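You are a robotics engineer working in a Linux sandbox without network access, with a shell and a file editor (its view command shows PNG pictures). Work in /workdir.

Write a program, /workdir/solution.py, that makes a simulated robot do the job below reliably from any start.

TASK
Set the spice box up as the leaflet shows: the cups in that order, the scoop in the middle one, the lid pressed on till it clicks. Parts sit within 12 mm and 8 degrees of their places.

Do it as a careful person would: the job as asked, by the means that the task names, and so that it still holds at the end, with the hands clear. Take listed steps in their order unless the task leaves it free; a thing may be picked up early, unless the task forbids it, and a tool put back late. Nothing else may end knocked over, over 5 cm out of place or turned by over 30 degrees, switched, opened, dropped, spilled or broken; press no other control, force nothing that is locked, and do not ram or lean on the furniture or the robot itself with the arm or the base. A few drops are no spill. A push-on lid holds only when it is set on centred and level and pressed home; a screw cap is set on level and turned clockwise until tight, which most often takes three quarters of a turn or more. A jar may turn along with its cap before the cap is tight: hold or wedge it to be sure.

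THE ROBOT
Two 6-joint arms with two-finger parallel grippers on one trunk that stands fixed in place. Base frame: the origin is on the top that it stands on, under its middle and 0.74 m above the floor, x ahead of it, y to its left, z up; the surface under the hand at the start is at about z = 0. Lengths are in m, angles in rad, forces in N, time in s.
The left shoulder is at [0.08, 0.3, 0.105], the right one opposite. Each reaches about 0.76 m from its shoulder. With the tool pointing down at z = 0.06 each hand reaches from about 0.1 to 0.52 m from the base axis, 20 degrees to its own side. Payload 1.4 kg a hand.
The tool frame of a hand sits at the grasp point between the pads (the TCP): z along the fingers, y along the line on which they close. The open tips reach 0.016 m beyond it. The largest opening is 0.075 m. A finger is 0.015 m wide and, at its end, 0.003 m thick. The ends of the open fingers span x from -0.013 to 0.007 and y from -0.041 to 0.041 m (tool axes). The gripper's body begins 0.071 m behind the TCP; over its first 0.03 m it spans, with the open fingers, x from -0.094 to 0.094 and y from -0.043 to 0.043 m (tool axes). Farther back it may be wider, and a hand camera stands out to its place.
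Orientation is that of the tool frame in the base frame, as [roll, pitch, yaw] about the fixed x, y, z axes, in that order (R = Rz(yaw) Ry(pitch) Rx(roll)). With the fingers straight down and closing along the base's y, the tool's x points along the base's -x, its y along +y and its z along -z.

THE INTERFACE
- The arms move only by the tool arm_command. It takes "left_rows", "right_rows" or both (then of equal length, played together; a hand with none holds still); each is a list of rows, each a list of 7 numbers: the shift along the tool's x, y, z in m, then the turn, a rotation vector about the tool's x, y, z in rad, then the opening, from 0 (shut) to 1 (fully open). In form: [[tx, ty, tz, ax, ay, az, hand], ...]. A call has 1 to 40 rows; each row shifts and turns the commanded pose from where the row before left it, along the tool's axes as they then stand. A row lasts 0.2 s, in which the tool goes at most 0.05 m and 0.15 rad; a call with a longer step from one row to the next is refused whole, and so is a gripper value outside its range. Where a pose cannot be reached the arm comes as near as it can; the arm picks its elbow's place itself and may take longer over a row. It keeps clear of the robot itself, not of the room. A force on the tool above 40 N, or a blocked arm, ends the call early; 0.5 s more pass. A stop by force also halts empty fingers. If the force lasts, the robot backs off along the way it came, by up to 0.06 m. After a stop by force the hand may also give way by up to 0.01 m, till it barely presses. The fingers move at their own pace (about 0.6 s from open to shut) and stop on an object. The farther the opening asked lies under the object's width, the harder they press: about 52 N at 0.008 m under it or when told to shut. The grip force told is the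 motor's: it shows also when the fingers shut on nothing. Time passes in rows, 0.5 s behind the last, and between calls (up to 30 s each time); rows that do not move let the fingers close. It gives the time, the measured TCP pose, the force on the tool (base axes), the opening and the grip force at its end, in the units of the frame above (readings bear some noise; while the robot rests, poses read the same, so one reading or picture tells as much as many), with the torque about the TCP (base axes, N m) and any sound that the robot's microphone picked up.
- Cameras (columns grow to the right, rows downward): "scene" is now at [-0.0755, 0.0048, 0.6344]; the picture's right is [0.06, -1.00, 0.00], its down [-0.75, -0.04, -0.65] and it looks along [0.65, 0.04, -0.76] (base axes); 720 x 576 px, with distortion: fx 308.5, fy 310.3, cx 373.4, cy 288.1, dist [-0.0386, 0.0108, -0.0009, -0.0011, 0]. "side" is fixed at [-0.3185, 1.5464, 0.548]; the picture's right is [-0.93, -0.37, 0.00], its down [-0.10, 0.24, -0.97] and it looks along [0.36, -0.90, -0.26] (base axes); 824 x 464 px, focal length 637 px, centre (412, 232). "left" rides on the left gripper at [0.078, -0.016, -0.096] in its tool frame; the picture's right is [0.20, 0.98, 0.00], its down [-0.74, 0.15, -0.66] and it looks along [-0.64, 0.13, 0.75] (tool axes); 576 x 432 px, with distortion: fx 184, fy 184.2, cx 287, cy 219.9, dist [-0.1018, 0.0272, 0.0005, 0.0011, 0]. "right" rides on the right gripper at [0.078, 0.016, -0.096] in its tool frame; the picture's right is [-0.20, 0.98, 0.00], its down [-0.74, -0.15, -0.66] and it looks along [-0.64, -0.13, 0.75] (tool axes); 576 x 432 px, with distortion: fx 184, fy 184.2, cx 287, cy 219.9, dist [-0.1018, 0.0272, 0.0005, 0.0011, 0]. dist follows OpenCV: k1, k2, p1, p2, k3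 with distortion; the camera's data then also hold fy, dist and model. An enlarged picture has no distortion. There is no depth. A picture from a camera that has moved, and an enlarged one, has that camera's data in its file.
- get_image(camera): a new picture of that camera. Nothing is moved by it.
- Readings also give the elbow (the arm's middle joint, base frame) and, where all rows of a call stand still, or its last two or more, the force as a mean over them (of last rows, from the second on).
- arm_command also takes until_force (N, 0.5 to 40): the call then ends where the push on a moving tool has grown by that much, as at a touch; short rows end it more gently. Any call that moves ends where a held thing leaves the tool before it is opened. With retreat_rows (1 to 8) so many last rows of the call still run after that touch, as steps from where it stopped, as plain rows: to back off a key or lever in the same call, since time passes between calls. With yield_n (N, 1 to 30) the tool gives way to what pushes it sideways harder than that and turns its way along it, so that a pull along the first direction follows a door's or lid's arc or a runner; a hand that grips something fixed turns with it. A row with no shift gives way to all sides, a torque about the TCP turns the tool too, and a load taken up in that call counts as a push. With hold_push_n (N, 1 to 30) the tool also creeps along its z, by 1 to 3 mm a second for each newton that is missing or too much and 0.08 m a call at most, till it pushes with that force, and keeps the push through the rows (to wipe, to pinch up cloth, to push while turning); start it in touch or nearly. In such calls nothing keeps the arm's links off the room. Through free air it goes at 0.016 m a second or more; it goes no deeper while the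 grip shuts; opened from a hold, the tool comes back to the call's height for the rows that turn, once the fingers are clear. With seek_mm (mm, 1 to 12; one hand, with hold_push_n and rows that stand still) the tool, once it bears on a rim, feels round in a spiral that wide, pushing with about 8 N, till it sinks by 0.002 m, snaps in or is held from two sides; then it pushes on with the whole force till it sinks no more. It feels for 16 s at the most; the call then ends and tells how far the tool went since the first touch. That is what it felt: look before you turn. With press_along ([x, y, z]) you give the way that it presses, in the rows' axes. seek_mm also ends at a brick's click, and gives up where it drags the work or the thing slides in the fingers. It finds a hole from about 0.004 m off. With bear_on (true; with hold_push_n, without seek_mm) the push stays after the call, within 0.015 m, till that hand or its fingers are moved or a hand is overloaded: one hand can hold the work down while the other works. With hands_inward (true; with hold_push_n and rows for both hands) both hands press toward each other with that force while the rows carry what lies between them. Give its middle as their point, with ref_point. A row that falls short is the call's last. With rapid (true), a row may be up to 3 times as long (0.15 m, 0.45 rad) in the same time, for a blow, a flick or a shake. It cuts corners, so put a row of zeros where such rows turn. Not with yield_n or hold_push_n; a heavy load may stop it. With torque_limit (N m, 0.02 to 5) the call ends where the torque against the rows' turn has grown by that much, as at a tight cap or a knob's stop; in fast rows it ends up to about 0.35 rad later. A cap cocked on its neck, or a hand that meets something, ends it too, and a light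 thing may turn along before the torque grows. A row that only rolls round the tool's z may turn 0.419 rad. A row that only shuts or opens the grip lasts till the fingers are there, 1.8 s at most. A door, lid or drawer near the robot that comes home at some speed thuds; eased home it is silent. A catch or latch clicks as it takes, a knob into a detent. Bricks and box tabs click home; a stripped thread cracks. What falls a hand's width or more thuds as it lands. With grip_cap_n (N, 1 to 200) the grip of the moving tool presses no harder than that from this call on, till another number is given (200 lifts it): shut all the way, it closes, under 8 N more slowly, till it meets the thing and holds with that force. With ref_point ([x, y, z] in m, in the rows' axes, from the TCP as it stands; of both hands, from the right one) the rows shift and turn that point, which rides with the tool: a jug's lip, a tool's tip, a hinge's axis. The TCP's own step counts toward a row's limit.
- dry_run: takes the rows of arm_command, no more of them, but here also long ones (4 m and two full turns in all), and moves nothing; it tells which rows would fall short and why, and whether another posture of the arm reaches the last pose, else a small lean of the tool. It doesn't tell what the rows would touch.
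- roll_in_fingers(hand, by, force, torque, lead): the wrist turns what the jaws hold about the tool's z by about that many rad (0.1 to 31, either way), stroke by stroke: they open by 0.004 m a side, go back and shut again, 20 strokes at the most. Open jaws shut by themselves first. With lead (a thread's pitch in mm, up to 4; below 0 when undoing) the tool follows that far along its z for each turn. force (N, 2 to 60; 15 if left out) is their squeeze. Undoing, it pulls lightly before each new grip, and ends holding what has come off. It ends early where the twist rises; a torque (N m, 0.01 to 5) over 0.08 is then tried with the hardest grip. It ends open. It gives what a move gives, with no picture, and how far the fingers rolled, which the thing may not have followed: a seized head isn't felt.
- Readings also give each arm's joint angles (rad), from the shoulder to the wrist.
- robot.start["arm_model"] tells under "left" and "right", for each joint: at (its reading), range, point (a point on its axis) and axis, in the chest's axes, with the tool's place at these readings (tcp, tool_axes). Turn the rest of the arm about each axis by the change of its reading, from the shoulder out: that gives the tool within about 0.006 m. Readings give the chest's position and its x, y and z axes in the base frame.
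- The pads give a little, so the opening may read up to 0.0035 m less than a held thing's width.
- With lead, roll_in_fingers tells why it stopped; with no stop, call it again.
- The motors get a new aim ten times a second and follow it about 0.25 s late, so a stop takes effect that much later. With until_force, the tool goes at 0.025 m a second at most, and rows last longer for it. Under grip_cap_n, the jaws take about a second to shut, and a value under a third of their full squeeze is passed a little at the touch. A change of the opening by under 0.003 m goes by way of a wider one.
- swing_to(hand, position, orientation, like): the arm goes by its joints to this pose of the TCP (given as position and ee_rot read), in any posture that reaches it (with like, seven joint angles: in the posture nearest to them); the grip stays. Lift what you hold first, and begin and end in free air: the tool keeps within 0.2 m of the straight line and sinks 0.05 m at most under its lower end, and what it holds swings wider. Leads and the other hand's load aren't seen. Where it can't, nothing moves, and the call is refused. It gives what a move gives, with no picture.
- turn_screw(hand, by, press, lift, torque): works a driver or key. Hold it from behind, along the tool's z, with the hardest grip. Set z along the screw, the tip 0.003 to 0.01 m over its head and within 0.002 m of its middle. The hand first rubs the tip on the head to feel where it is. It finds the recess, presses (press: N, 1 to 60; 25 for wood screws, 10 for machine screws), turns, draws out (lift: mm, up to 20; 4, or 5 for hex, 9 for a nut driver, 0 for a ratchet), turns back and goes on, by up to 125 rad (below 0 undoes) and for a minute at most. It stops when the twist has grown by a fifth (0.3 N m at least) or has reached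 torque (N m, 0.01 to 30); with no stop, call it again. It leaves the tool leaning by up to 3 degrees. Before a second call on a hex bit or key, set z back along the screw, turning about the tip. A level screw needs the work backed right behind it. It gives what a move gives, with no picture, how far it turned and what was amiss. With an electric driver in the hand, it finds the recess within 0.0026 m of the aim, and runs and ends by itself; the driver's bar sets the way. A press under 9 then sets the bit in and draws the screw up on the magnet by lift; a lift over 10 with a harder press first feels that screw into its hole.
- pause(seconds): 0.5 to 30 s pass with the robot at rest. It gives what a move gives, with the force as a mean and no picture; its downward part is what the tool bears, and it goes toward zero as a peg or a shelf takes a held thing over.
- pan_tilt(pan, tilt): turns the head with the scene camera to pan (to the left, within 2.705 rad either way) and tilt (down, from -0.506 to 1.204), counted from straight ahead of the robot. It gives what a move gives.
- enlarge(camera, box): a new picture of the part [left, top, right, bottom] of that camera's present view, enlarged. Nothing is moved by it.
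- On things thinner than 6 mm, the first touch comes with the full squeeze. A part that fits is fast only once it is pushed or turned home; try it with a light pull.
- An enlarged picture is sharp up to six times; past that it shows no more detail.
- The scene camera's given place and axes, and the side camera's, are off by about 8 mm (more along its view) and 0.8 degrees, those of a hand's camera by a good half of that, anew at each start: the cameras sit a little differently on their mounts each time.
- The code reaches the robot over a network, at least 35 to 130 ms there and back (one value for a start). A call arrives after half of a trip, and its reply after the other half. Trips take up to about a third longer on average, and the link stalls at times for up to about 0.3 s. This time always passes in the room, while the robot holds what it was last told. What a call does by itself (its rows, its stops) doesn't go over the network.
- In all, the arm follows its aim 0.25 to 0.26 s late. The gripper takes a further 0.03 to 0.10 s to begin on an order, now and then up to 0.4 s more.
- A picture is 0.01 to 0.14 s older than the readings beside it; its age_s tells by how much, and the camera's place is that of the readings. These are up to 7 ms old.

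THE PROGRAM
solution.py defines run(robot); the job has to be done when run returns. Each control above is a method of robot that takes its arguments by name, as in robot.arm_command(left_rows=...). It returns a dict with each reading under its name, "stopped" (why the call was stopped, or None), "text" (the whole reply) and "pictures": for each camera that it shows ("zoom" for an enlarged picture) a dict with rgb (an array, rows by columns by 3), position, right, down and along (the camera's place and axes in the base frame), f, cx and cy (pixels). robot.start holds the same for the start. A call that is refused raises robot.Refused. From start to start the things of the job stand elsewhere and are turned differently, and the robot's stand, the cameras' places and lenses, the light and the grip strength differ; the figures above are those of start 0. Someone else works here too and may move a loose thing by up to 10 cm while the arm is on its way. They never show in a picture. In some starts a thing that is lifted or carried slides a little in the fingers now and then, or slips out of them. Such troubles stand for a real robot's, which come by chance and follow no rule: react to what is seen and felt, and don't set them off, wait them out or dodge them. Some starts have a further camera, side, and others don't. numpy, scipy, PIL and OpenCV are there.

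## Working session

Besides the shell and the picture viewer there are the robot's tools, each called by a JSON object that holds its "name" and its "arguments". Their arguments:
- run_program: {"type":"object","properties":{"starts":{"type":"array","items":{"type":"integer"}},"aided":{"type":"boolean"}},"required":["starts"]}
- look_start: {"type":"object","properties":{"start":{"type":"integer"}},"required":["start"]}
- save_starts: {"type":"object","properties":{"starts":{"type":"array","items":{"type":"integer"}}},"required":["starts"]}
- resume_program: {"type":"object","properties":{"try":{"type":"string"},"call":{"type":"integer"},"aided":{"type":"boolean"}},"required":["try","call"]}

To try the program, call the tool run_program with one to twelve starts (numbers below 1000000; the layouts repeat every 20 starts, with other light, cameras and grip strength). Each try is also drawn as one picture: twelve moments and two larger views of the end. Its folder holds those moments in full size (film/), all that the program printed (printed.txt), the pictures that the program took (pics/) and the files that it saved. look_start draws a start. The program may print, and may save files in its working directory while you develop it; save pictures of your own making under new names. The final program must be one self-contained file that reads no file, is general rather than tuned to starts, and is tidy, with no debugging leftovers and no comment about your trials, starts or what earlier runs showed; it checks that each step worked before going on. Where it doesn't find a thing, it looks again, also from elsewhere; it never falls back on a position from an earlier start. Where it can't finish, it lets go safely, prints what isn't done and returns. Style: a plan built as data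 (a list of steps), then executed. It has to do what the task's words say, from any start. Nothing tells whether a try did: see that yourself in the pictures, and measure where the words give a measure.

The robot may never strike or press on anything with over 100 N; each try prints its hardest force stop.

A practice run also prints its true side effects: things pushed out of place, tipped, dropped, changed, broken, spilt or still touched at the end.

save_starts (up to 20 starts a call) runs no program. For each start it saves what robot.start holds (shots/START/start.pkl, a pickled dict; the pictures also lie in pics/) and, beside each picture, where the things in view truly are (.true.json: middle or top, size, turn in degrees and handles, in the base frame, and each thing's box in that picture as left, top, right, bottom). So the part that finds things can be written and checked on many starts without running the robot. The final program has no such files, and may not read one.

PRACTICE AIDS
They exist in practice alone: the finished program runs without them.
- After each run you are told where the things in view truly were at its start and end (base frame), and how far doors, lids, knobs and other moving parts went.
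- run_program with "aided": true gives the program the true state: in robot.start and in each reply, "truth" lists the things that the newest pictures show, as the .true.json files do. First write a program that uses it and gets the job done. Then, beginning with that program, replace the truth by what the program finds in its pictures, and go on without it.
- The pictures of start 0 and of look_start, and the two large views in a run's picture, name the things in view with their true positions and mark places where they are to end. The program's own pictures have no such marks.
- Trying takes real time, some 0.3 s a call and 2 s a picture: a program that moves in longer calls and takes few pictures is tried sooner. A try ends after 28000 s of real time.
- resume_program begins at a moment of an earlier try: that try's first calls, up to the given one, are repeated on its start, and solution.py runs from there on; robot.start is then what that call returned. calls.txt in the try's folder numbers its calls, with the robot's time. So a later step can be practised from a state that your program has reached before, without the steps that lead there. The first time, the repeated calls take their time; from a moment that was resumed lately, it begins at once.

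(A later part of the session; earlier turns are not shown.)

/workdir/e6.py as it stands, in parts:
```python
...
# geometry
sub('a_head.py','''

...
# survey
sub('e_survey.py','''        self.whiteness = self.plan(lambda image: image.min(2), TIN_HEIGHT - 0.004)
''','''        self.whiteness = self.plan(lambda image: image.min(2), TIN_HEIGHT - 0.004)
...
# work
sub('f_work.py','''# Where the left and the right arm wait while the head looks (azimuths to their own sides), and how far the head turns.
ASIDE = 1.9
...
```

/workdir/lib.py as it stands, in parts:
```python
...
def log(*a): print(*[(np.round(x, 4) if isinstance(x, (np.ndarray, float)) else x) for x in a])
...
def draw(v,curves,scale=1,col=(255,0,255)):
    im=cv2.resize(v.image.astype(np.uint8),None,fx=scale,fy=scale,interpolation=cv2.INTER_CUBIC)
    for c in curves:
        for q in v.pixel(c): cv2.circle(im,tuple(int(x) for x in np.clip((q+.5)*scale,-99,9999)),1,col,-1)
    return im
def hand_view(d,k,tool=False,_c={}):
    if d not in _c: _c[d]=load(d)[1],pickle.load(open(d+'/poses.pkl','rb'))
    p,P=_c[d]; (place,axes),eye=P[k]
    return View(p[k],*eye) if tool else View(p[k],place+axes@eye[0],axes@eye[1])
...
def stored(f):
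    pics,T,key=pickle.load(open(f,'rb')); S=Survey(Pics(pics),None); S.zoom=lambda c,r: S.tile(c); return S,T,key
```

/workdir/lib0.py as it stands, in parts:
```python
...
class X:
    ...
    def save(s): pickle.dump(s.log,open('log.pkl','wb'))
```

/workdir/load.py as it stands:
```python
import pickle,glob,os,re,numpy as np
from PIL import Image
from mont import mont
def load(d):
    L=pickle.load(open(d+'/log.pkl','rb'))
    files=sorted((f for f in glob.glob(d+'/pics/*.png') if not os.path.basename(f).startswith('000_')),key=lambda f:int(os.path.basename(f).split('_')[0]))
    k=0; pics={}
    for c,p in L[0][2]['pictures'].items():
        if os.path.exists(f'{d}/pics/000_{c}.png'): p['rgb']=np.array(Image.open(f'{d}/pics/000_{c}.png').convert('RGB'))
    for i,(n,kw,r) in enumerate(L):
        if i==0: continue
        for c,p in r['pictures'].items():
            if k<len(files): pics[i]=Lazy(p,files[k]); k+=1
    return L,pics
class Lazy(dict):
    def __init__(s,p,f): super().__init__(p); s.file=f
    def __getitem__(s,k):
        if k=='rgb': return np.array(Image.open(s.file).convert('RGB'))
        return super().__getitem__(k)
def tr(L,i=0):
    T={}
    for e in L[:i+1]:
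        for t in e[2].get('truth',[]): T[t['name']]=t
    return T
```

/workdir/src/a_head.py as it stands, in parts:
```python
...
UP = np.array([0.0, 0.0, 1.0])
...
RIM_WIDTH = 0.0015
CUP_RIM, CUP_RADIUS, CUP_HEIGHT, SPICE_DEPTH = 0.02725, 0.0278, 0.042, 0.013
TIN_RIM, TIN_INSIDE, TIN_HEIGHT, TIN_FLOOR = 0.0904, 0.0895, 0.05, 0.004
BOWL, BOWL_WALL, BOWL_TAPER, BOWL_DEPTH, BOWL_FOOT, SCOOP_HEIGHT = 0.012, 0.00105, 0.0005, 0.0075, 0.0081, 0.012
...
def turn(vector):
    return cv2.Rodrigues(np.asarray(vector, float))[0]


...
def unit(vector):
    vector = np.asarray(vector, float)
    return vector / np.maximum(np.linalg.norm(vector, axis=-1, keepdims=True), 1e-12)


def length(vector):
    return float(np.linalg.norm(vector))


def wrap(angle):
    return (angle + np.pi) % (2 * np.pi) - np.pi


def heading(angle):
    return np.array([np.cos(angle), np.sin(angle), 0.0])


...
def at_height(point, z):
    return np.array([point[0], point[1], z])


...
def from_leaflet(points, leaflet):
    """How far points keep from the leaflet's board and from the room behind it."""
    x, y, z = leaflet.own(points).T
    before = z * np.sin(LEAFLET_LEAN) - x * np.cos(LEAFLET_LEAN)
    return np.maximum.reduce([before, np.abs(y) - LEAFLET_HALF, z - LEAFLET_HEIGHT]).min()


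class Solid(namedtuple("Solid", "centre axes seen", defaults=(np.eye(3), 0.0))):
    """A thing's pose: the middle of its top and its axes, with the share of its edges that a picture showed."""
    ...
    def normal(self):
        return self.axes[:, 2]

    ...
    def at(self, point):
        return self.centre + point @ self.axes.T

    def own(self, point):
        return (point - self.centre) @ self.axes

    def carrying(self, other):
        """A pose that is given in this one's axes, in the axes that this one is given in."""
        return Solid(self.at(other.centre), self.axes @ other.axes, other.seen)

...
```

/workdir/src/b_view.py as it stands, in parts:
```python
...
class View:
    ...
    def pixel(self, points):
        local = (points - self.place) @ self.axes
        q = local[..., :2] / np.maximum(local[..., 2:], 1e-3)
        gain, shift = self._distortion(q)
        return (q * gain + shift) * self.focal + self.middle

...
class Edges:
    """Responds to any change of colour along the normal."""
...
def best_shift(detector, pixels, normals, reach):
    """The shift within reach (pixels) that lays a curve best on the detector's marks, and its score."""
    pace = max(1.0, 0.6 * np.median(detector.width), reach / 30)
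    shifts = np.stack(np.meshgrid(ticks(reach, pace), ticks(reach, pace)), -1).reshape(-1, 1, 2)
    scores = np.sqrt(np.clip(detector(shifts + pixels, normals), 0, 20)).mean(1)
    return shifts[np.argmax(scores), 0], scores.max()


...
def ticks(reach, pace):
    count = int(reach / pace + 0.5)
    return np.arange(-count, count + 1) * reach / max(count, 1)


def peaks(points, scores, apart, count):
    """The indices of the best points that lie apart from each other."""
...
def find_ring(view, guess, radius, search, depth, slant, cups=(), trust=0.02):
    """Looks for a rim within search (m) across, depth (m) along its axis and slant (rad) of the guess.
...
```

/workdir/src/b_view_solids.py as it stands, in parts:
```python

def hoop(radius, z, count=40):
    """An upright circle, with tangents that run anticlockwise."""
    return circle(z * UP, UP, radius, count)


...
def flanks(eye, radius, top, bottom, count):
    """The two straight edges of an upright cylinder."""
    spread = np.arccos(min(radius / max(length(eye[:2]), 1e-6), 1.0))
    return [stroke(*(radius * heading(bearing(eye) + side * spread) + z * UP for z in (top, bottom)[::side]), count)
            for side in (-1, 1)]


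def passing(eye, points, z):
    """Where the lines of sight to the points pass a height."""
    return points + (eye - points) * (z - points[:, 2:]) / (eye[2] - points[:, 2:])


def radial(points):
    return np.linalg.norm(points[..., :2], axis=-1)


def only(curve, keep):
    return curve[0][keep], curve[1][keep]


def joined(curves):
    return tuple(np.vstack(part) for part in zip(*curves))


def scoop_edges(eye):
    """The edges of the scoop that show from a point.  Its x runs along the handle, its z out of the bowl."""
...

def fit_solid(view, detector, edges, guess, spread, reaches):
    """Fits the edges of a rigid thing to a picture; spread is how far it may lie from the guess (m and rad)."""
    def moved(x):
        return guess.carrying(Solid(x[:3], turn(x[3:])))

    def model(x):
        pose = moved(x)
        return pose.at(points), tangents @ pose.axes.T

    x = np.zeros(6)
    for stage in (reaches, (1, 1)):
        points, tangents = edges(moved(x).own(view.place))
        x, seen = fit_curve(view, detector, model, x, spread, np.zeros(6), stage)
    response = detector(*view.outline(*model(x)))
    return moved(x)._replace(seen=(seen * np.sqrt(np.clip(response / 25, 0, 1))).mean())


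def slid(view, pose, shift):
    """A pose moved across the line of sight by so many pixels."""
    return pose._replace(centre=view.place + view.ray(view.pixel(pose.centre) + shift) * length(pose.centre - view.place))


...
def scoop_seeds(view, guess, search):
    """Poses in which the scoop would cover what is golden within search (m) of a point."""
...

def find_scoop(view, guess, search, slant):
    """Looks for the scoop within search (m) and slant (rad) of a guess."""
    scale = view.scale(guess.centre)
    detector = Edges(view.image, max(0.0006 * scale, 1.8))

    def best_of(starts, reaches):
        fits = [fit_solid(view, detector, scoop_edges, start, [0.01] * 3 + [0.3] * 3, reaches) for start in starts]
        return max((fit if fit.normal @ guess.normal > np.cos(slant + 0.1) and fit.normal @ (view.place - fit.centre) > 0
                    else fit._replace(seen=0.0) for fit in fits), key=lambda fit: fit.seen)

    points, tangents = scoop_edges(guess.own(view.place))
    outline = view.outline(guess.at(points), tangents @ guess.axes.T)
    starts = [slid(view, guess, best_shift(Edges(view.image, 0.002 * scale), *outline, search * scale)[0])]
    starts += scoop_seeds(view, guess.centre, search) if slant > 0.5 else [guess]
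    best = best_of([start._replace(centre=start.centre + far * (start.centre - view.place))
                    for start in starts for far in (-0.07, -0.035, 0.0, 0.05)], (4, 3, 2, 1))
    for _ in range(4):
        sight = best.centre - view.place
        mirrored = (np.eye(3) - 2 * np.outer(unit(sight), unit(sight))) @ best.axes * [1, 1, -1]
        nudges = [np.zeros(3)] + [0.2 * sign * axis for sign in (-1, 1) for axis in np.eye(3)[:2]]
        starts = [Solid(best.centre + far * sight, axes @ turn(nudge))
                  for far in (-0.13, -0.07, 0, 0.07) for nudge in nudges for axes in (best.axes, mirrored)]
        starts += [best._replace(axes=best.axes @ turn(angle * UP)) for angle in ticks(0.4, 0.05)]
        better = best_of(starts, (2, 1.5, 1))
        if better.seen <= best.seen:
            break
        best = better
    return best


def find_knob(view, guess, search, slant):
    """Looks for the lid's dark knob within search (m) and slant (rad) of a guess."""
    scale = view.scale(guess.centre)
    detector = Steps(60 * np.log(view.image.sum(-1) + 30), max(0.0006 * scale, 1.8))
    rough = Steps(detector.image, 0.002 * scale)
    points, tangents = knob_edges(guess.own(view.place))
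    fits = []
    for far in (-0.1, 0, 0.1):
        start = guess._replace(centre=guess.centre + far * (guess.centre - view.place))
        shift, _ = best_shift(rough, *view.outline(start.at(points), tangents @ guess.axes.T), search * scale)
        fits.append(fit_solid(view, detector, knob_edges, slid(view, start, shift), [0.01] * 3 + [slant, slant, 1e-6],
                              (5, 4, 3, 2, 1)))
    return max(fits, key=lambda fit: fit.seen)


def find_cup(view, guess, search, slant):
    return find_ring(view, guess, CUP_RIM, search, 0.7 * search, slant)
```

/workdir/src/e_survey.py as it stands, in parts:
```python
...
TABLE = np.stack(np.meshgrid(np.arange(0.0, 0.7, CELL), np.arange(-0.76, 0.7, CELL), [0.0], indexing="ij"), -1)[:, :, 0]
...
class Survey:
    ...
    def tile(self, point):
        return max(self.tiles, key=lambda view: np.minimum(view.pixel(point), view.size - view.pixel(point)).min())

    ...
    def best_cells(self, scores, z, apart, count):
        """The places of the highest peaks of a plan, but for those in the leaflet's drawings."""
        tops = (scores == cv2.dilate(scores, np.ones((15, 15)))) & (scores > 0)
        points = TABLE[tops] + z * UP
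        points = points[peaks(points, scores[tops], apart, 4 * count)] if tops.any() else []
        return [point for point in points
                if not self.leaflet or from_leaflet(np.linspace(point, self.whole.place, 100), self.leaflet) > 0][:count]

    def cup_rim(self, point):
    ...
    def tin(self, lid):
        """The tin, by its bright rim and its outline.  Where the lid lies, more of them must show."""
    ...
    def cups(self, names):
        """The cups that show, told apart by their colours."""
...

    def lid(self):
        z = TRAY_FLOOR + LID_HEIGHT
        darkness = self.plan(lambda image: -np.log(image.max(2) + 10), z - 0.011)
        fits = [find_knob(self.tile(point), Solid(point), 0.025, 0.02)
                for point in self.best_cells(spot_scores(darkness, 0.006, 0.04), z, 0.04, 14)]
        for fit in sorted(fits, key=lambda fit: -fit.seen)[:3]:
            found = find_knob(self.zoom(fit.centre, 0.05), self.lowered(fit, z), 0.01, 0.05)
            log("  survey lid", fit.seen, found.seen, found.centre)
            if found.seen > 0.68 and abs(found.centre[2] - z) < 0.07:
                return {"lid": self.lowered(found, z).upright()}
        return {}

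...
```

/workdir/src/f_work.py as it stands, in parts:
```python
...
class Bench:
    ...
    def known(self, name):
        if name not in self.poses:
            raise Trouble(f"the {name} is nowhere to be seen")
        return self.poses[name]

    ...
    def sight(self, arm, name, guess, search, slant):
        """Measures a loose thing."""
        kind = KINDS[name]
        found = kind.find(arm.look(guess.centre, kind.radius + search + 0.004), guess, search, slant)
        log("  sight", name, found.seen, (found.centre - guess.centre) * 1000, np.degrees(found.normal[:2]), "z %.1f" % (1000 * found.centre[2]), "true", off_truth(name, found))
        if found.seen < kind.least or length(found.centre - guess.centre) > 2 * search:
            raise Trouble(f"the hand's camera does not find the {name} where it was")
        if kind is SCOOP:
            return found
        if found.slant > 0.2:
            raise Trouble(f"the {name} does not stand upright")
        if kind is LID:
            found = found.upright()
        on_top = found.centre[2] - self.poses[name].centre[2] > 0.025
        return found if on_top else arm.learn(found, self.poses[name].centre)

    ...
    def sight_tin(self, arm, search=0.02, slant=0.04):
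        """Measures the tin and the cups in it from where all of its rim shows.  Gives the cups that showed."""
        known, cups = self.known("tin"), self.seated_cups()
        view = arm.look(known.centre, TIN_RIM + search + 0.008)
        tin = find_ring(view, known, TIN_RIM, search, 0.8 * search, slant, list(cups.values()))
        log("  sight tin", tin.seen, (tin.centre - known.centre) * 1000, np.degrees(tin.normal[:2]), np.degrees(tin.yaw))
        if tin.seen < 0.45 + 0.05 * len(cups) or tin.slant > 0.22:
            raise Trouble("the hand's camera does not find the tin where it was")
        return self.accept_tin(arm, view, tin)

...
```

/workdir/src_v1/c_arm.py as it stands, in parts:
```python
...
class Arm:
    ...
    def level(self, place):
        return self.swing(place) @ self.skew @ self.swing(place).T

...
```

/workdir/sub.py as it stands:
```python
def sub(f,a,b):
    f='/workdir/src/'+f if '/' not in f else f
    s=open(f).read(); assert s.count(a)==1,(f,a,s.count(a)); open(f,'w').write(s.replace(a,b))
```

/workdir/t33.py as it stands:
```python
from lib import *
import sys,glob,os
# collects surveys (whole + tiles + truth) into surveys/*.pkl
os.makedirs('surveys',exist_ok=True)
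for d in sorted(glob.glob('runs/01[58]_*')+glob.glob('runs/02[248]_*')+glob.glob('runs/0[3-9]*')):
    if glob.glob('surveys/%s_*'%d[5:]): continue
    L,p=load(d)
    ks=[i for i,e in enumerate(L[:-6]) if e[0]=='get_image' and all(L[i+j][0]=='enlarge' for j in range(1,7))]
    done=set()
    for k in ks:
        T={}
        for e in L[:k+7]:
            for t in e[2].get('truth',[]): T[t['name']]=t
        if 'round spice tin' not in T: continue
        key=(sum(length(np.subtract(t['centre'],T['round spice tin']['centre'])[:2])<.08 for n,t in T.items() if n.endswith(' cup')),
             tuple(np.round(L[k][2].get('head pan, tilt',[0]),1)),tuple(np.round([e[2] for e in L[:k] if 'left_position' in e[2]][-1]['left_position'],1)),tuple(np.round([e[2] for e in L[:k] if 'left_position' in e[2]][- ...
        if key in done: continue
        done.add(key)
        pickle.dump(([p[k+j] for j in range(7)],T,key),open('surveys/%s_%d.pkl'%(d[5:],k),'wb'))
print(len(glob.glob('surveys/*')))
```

View /tmp/a.png

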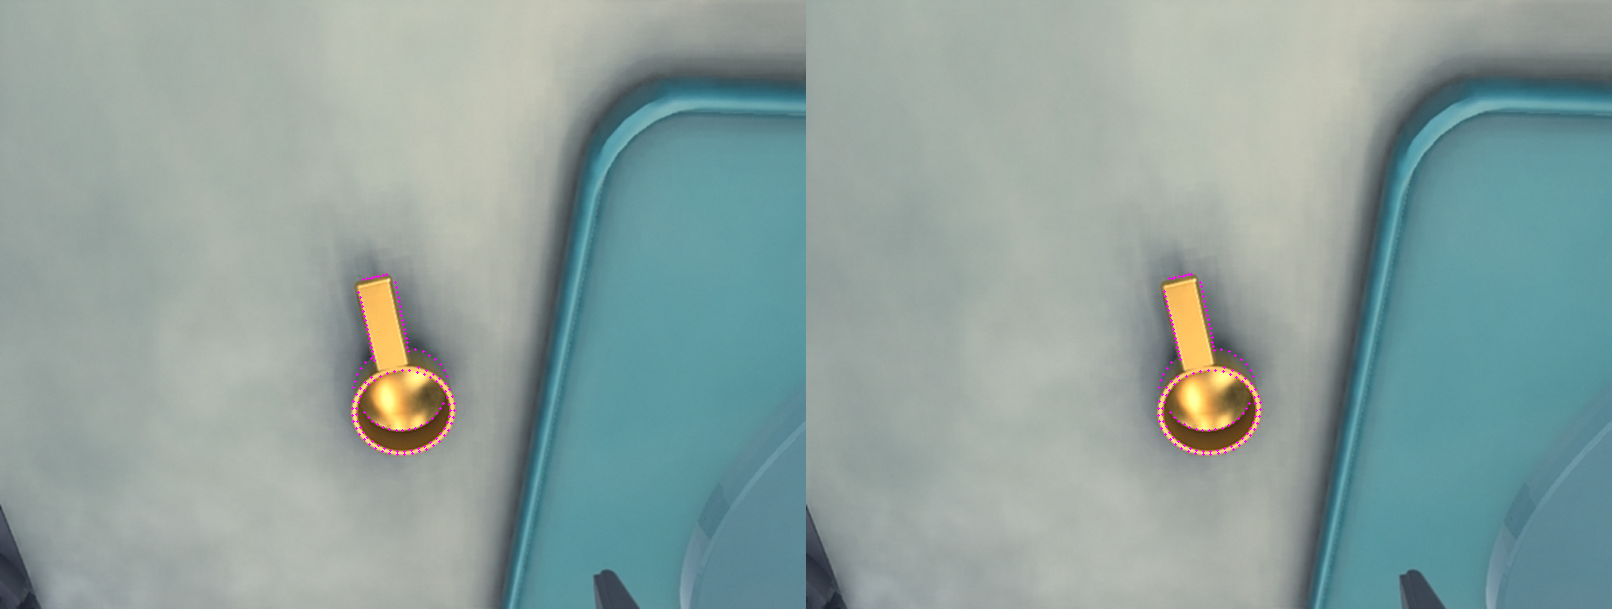

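```bash
cd /workdir && cat > t42.py <<'E'
from lib import *
import sys,time
from multiprocessing import Pool
cv2.setNumThreads(1)
def cases():
    out=[]
    for d in sorted(glob.glob('runs/02[2489]_*')):
        lines=open(d+'/log.txt').read().split('\n')
        for i,(a,b) in enumerate(zip(lines,lines[1:])):
            if ('TAKE scoop' in a or 'DRAG' in a):
                b=[x for x in lines[i+1:i+3] if 'sight scoop' in x]
                if not b: continue
                m=re.search(r'true \[(.*?)\] y(-?\d+)/(-?\d+)',b[0]); off=np.array(m[1].split(),float)
                if abs(off).max()>40: continue
                out.append((d,int(b[0][1:].split()[0]),off))
    return out
def job(c):
    d,k,off=c; L,_=load(d); t=tr(L,k)['spice scoop']; v=hand_view(d,k); rng=np.random.default_rng(k)
    yaw=np.radians(t['yaw']); c0=np.array(t['centre'])+.006*UP-.01*heading(yaw)+np.r_[off[:2],0]/1000
    res=[]
    for i in range(4):
        g=Solid(at_height(c0+rng.normal(0,.007,3),.014),turn(rng.normal(0,.15,3))@turn(yaw*UP))
        f=find_scoop(v,g,.03,1.3)
        bad=abs(wrap(f.yaw-yaw))>.15 or abs(np.degrees(f.slant)-t['tilt'])>9 or abs(f.centre[2]-c0[2])>.009
        res.append('%s%.2f z%3.0f t%2.0f'%('X' if bad else ' ',f.seen,(f.centre-c0)[2]*1000,np.degrees(f.slant)))
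    return d[5:],k,t['tilt'],res
if __name__=='__main__':
    C=cases(); seen={}; C=[c for c in C if seen.setdefault(c[0],[]).append(1) is None and len(seen[c[0]])<=2]
    t0=time.time(); R=Pool(2).map(job,C)
    for r in R:
        if any('X' in x for x in r[3]): print(*r)
    print(len(R)*4,sum('X' in x for r in R for x in r[3]),time.time()-t0)
E
python t42.py
cat > /tmp/e2.py <<'E'
from sub import sub
s=open('src/b_view_solids.py').read()
a=s.index('def find_scoop'); b=s.index('def find_knob')
s=s[:a]+'''def find_scoop(view, guess, search, slant):
    """Looks for the scoop within search (m) and slant (rad) of a guess."""
    scale = view.scale(guess.centre)
    detector = Edges(view.image, max(0.0006 * scale, 1.8))

    def merit(fit):
        return fit.seen - (4 * (fit.centre - guess.centre)[2] / length(guess.centre - view.place)) ** 2

    def fitted(starts, reaches):
        fits = [fit_solid(view, detector, scoop_edges, start, [0.01] * 3 + [0.3] * 3, reaches) for start in starts]
        return [fit if fit.normal @ guess.normal > np.cos(slant + 0.1) and fit.normal @ unit(view.place - fit.centre) > 0.1
                else fit._replace(seen=0.0) for fit in fits]

    def refined(best):
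        for _ in range(4):
            sight = best.centre - view.place
            mirrored = (np.eye(3) - 2 * np.outer(unit(sight), unit(sight))) @ best.axes * [1, 1, -1]
            nudges = [np.zeros(3)] + [0.2 * sign * axis for sign in (-1, 1) for axis in np.eye(3)[:2]]
            starts = [Solid(best.centre + far * sight, axes @ turn(nudge))
                      for far in (-0.13, -0.07, 0, 0.07) for nudge in nudges for axes in (best.axes, mirrored)]
            starts += [best._replace(axes=best.axes @ turn(angle * UP)) for angle in ticks(0.4, 0.05)]
            better = max(fitted(starts, (2, 1.5, 1)), key=merit)
            if merit(better) <= merit(best):
                break
            best = better
        return best

    points, tangents = scoop_edges(guess.own(view.place))
    outline = view.outline(guess.at(points), tangents @ guess.axes.T)
    starts = [slid(view, guess, best_shift(Edges(view.image, 0.002 * scale), *outline, search * scale)[0])]
    starts += scoop_seeds(view, guess.centre, search) if slant > 0.5 else [guess]
    fits = fitted([start._replace(centre=start.centre + far * (start.centre - view.place))
                   for start in starts for far in (-0.07, -0.035, 0.0, 0.05)], (4, 3, 2, 1))
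    attitudes = np.array([fit.axes.ravel() for fit in fits])
    return max((refined(fits[i]) for i in peaks(attitudes, list(map(merit, fits)), 0.5, 2 if slant > 0.5 else 1)), key=merit)


'''+s[b:]
open('src/b_view_solids.py','w').write(s)
E
python /tmp/e2.py; python t42.py
```

```text
022_start11 227 0 ['X0.77 z-18 t 8', ' 0.84 z  0 t 2', ' 0.84 z  0 t 2', ' 0.84 z  0 t 2']
140 1 153.6221730709076
140 0 261.72601652145386
```

```bash
cd /workdir && cat > /tmp/e3.py <<'E'
from sub import sub
sub('f_work.py','''        tin = find_ring(view, known, TIN_RIM, search, 0.8 * search, slant, list(cups.values()))
''','''        tin = find_ring(view, known.carrying(Solid(0.2 * search * UP)), TIN_RIM, search, 0.012, slant, list(cups.values()))
''')
sub('f_work.py','''        if tin.seen < 0.45 + 0.05 * len(cups) or tin.slant > 0.22:''','''        if tin.seen < 0.45 + 0.05 * len(cups) or tin.slant > 0.22 or tin.centre[2] < TIN_HEIGHT / 2:''')
sub('f_work.py','''        if found.seen < kind.least or length(found.centre - guess.centre) > 2 * search:''','''        if found.seen < kind.least or length(found.centre - guess.centre) > 2 * search or found.centre[2] < 0:''')
E
python /tmp/e3.py; python t33.py; ls surveys | grep -E "029_start28|024_start13|018_start8"
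cat > t43.py <<'E'
from lib import *
S,T,key=stored('surveys/029_start28_274.pkl') if os.path.exists('surveys/029_start28_274.pkl') else stored(sorted(glob.glob('surveys/029_start28_2*'))[-1])
print(T['cardamom cup']); c=np.array(T['cardamom cup']['centre'])
v=S.tile(c); Image.fromarray(np.hstack([S.whole.image,v.image]).astype(np.uint8)).save('/tmp/a.png')
E
python t43.py
```

```text
94
018_start8_11.pkl
018_start8_198.pkl
018_start8_218.pkl
018_start8_236.pkl
018_start8_56.pkl
018_start8_72.pkl
024_start13_104.pkl
024_start13_15.pkl
024_start13_78.pkl
024_start13_91.pklTraceback (most recent call last):
  File "/workdir/t43.py", line 2, in <module>
    S,T,key=stored('surveys/029_start28_274.pkl') if os.path.exists('surveys/029_start28_274.pkl') else stored(sorted(glob.glob('surveys/029_start28_2*'))[-1])
                                                                                                               ~~~~~~~~~~~~~~~~~~~~~~~~~~~~~~~~~~~~~~~~~~~^^^^
IndexError: list index out of range
```

View /tmp/a.png

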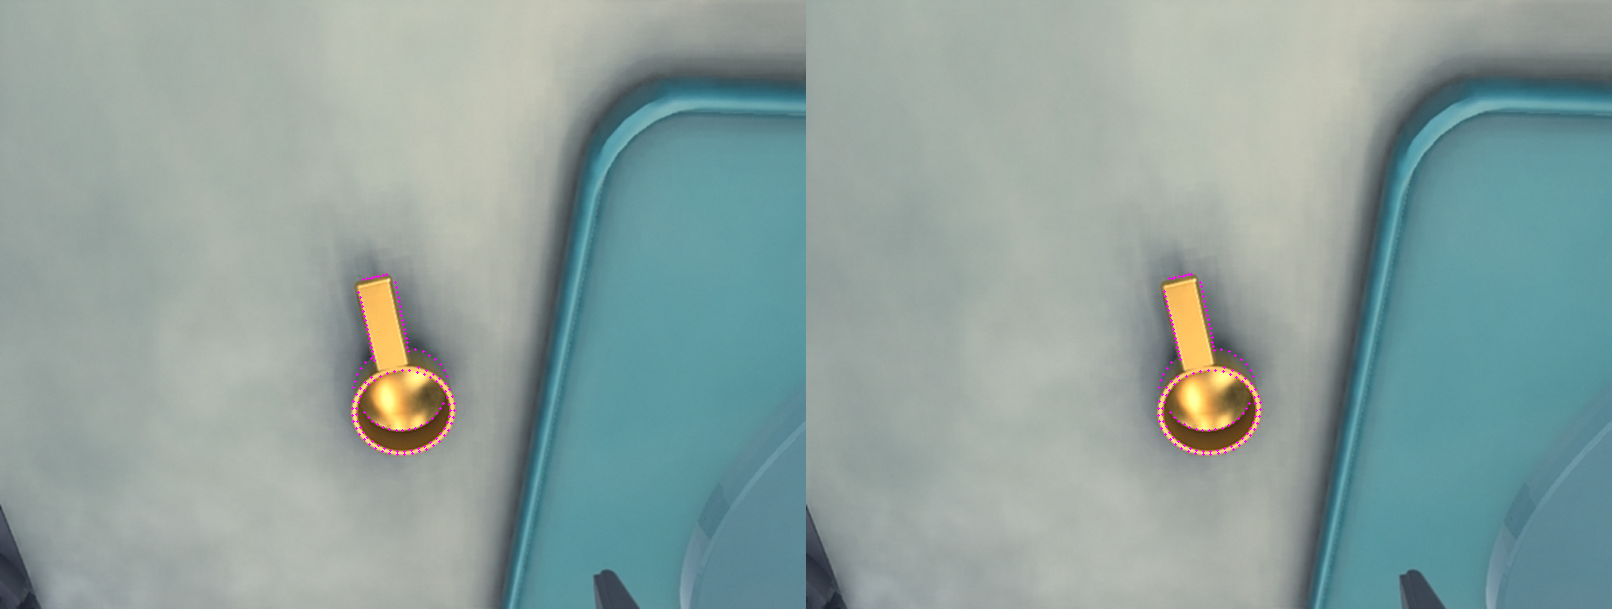

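```bash
cd /workdir && sed -i "s/02\[248\]_/02[2489]_/" t33.py && python t33.py && ls surveys | grep 029_start28 && python t43.py
```

```text
120
029_start28_15.pkl
029_start28_170.pkl
029_start28_277.pkl
029_start28_292.pkl
029_start28_308.pkl
029_start28_589.pkl
029_start28_604.pkl
{'name': 'cardamom cup', 'centre': [0.216, 0.006, 0.027], 'size': [0.057, 0.055, 0.042], 'yaw': -21.0, 'tilt': 16, 'foot_top_z': [-0.003, 0.057]}Traceback (most recent call last):
  File "/workdir/t43.py", line 4, in <module>
    v=S.tile(c); Image.fromarray(np.hstack([S.whole.image,v.image]).astype(np.uint8)).save('/tmp/a.png')
                                 ~~~~~~~~~^^^^^^^^^^^^^^^^^^^^^^^^^
    return _nx.concatenate(arrs, 1, dtype=dtype, casting=casting)
           ~~~~~~~~~~~~~~~^^^^^^^^^^^^^^^^^^^^^^^^^^^^^^^^^^^^^^^
ValueError: all the input array dimensions except for the concatenation axis must match exactly, but along dimension 0, the array at index 0 has size 576 and the array at index 1 has size 579
```

View /tmp/a.png

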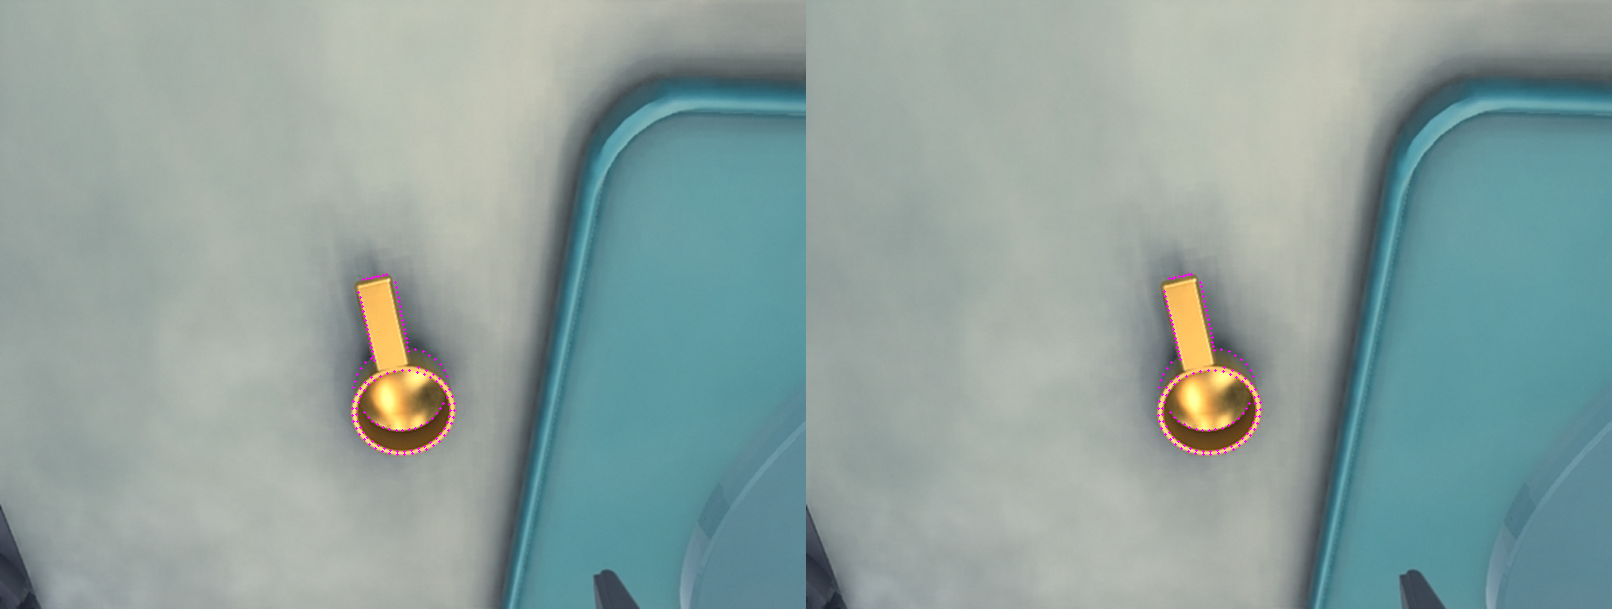

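```bash
cd /workdir && sed -i 's/np.hstack(\[S.whole.image,v.image\])/np.hstack([S.whole.image[:570],v.image[:570]])/' t43.py && rm /tmp/a.png && python t43.py
```

```text
{'name': 'cardamom cup', 'centre': [0.216, 0.006, 0.027], 'size': [0.057, 0.055, 0.042], 'yaw': -21.0, 'tilt': 16, 'foot_top_z': [-0.003, 0.057]}
```

View /tmp/a.png

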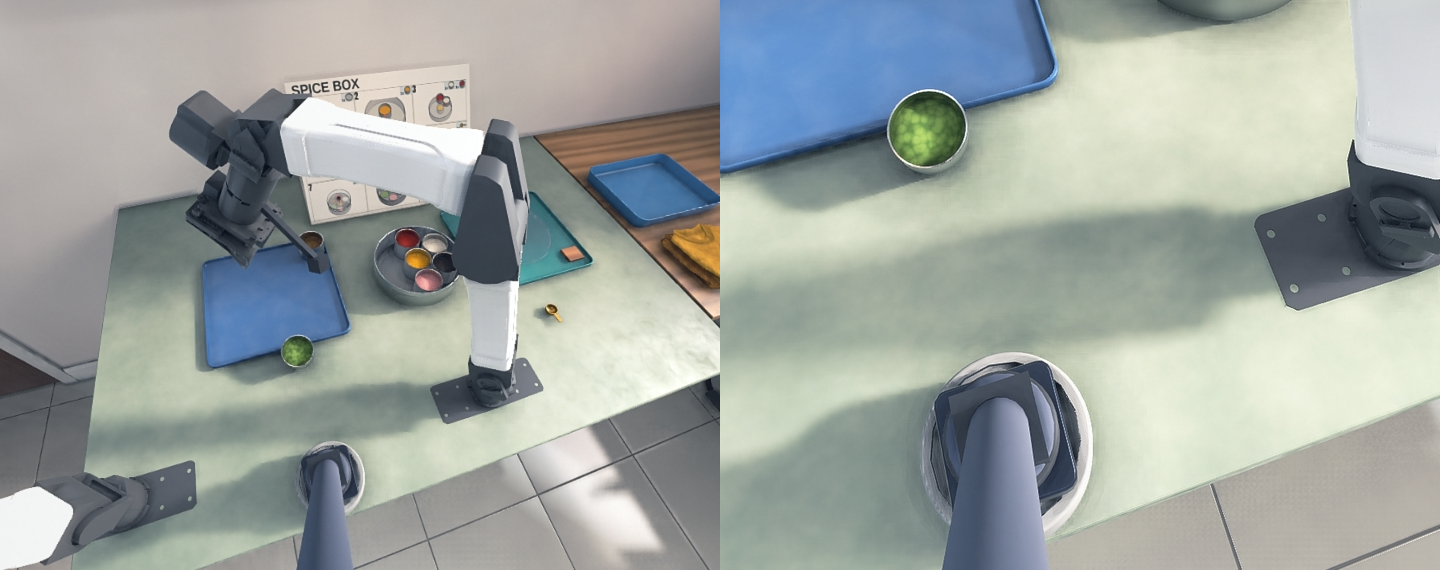

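```bash
cd /workdir && cat > /tmp/e4.py <<'E'
from sub import sub
sub('b_view_solids.py','''def fit_solid(view''','''def cup_edges(eye):
    """The edges of a cup that show from a point on any side of it."""
    inner = CUP_RIM - RIM_WIDTH / 2
    rim, spice, foot = hoop(inner + RIM_WIDTH, 0.0), hoop(inner, -SPICE_DEPTH), hoop(inner + CUP_BEVEL, CUP_BEVEL - CUP_HEIGHT)
    near = ((eye - rim[0]) * rim[0])[:, :2].sum(1) > 0
    return joined([only(rim, near | (eye[2] > 0)), only(foot, near | (eye[2] < -CUP_HEIGHT)),
                   only(spice, (radial(passing(eye, spice[0], 0.0)) < inner - RIM_WIDTH) & (eye[2] > 0))]
                  + flanks(eye, CUP_RADIUS, 0.0, -CUP_HEIGHT, 8) * bool(near.any()))


def fit_solid(view''')
sub('b_view_solids.py','''def find_cup(view, guess, search, slant):
    return find_ring(view, guess, CUP_RIM, search, 0.7 * search, slant)
''','''def find_cup(view, guess, search, slant):
    return find_ring(view, guess, CUP_RIM, search, 0.7 * search, slant)


def tumbled(middle, normal):
    """The pose of a cup with its middle at a point and its opening along normal; its x is level."""
    across = unit(np.cross(UP, normal) + [1e-9, 0, 0])
    return Solid(middle + CUP_HEIGHT / 2 * normal, np.column_stack([across, np.cross(normal, across), normal]))


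def cup_seeds(view, detector, middle, search, normals):
    """For each way that a cup may point, the pose within search (m) of a point that fits its outline best."""
    seeds = []
    for pose in (tumbled(middle, normal) for normal in normals):
        points, tangents = cup_edges(pose.own(view.place))
        shift, score = best_shift(detector, *view.outline(pose.at(points), tangents @ pose.axes.T), search * view.scale(middle))
        seeds.append(slid(view, pose, shift)._replace(seen=score))
    return sorted(seeds, key=lambda seed: -seed.seen)


def find_fallen(view, guess, search, slant):
    """Looks for a cup that leans, lies or stands on its head, within search (m) and slant (rad) of a guess."""
    middle = guess.at(CUP_MIDDLE)
    scale = view.scale(middle)
    normals = [normal for normal in TUMBLES if normal @ guess.normal > np.cos(slant)] + [guess.normal]
    seeds = cup_seeds(view, Edges(view.image, 0.005 * scale), middle, search, normals)[:12]
    detector = Edges(view.image, max(0.0012 * scale, 1.8))

    def best_of(starts):
        fits = [fit_solid(view, detector, cup_edges, start, [0.01] * 3 + [0.3, 0.3, 1e-6], (4, 3, 2, 1)) for start in starts]
        best = max(fits, key=lambda fit: fit.seen)
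        return tumbled(best.at(CUP_MIDDLE), best.normal)._replace(seen=best.seen)

    best = best_of([seed._replace(centre=seed.centre + far * (middle - view.place)) for seed in seeds for far in (-0.05, 0, 0.05)])
    return best_of([tumbled(best.at(CUP_MIDDLE), side * best.normal) for side in (1, -1)])
''')
sub('a_head.py','''TIN_RIM, TIN_INSIDE,''','''CUP_BEVEL, CUP_MIDDLE = 0.0006, -CUP_HEIGHT / 2 * UP
TIN_RIM, TIN_INSIDE,''')
sub('b_view_solids.py','''def hoop(radius''','''# The ways in which the opening of a fallen cup may point.
TUMBLES = [np.cos(slant) * UP + np.sin(slant) * heading(2 * np.pi * index / count)
           for slant, count in ((0, 1), (0.3, 6), (np.pi / 2, 24), (np.pi - 0.3, 6), (np.pi, 1)) for index in range(count)]


def hoop(radius''')
sub('e_survey.py','''    def lid(self):''','''    def fallen_cup(self, others):
        """A cup that does not stand upright, away from the other cups."""
        detector, seeds = Edges(self.whole.image, 3.0), []
        for point in TABLE[110:650:70, 130:1400:70].reshape(-1, 3) + CUP_RADIUS * UP:
            seeds += cup_seeds(self.whole, detector, point, 0.036, [UP, *TUMBLES[7:19:2]])[:1]
        middles = passing(self.whole.place, np.array([seed.at(CUP_MIDDLE) for seed in seeds]), CUP_RADIUS)
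        scores = [seed.seen if self.is_open(middle) and all(radial(middle - other) > 0.045 for other in others) else -np.inf
                  for seed, middle in zip(seeds, middles)]
        fits = [find_fallen(self.tile(middles[i]), tumbled(middles[i], UP), 0.012, np.pi) for i in peaks(middles, scores, 0.03, 12)]
        return fits

    def lid(self):''')
sub('e_survey.py','''        return [point for point in points
                if not self.leaflet or from_leaflet(np.linspace(point, self.whole.place, 100), self.leaflet) > 0][:count]
''','''        return list(filter(self.is_open, points))[:count]

    def is_open(self, point):
        """Whether the leaflet leaves the view of a point free."""
        return not self.leaflet or from_leaflet(np.linspace(point, self.whole.place, 100), self.leaflet) > 0
''')
E
python /tmp/e4.py; cat > t44.py <<'E'
from lib import *
import sys,time
rows=[]
for f in sys.argv[1:]:
    S,T,key=stored('surveys/%s.pkl'%f); t0=time.time()
    cups=[np.array(t['centre']) for n,t in T.items() if n.endswith(' cup') and t['tilt']<5]
    fall=[t for n,t in T.items() if n.endswith(' cup') and t['tilt']>=5]
    fits=S.fallen_cup(cups)
    print(f,[(t['centre'],t['tilt']) for t in fall],'%.0fs'%(time.time()-t0),' '.join('%.2f'%x.seen for x in fits))
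    ims=[]
    for x in sorted(fits,key=lambda x:-x.seen)[:6]:
        c=x.at(CUP_MIDDLE); v=S.tile(c); im=draw(v,[x.at(cup_edges(x.own(v.place))[0])],2)
        q=np.clip((v.pixel(c)*2).astype(int),0,v.size*2); im=np.pad(im,((130,130),(130,130),(0,0)))[q[1]:q[1]+260,q[0]:q[0]+260].copy()
        cv2.putText(im,'%.2f t%.0f z%.0f'%(x.seen,np.degrees(x.slant),c[2]*1000),(3,18),0,.6,(255,0,0),2); ims.append(im)
    rows.append(np.hstack(ims))
Image.fromarray(np.vstack(rows)).save('/tmp/a.png')
E
python t44.py 018_start8_198 024_start13_78 029_start28_277 028_start16_11
```

```text
018_start8_198 [([0.721, -0.037, 0.028], 89)] 8s 0.59 0.50 0.42 0.51 0.56 0.67 0.65 0.53 0.41 0.54 0.44 0.45
024_start13_78 [([0.436, 0.02, 0.031], 166)] 8s 0.84 0.60 0.55 0.78 0.71 0.56 0.63 0.48 0.52 0.45 0.47 0.54
029_start28_277 [([0.216, 0.006, 0.027], 16)] 8s 0.83 0.53 0.55 0.66 0.60 0.43 0.56 0.64 0.65 0.51 0.61 0.46Traceback (most recent call last):
  File "/workdir/t44.py", line 5, in <module>
    S,T,key=stored('surveys/%s.pkl'%f); t0=time.time()
            ~~~~~~^^^^^^^^^^^^^^^^^^^^
  File "/workdir/lib.py", line 35, in stored
    pics,T,key=pickle.load(open(f,'rb')); S=Survey(Pics(pics),None); S.zoom=lambda c,r: S.tile(c); return S,T,key
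                           ~~~~^^^^^^^^
FileNotFoundError: [Errno 2] No such file or directory: 'surveys/028_start16_11.pkl'
```

```bash
cd /workdir && python t44.py 018_start8_198 024_start13_78 029_start28_277 029_start28_15
```

```text
018_start8_198 [([0.721, -0.037, 0.028], 89)] 9s 0.59 0.50 0.42 0.51 0.56 0.67 0.65 0.53 0.41 0.54 0.44 0.45
024_start13_78 [([0.436, 0.02, 0.031], 166)] 7s 0.84 0.60 0.55 0.78 0.71 0.56 0.63 0.48 0.52 0.45 0.47 0.54
029_start28_277 [([0.216, 0.006, 0.027], 16)] 9s 0.83 0.53 0.55 0.66 0.60 0.43 0.56 0.64 0.65 0.51 0.61 0.46
029_start28_15 [] 8s 0.52 0.55 0.60 0.69 0.56 0.60 0.49 0.44 0.68 0.64 0.58 0.45
```

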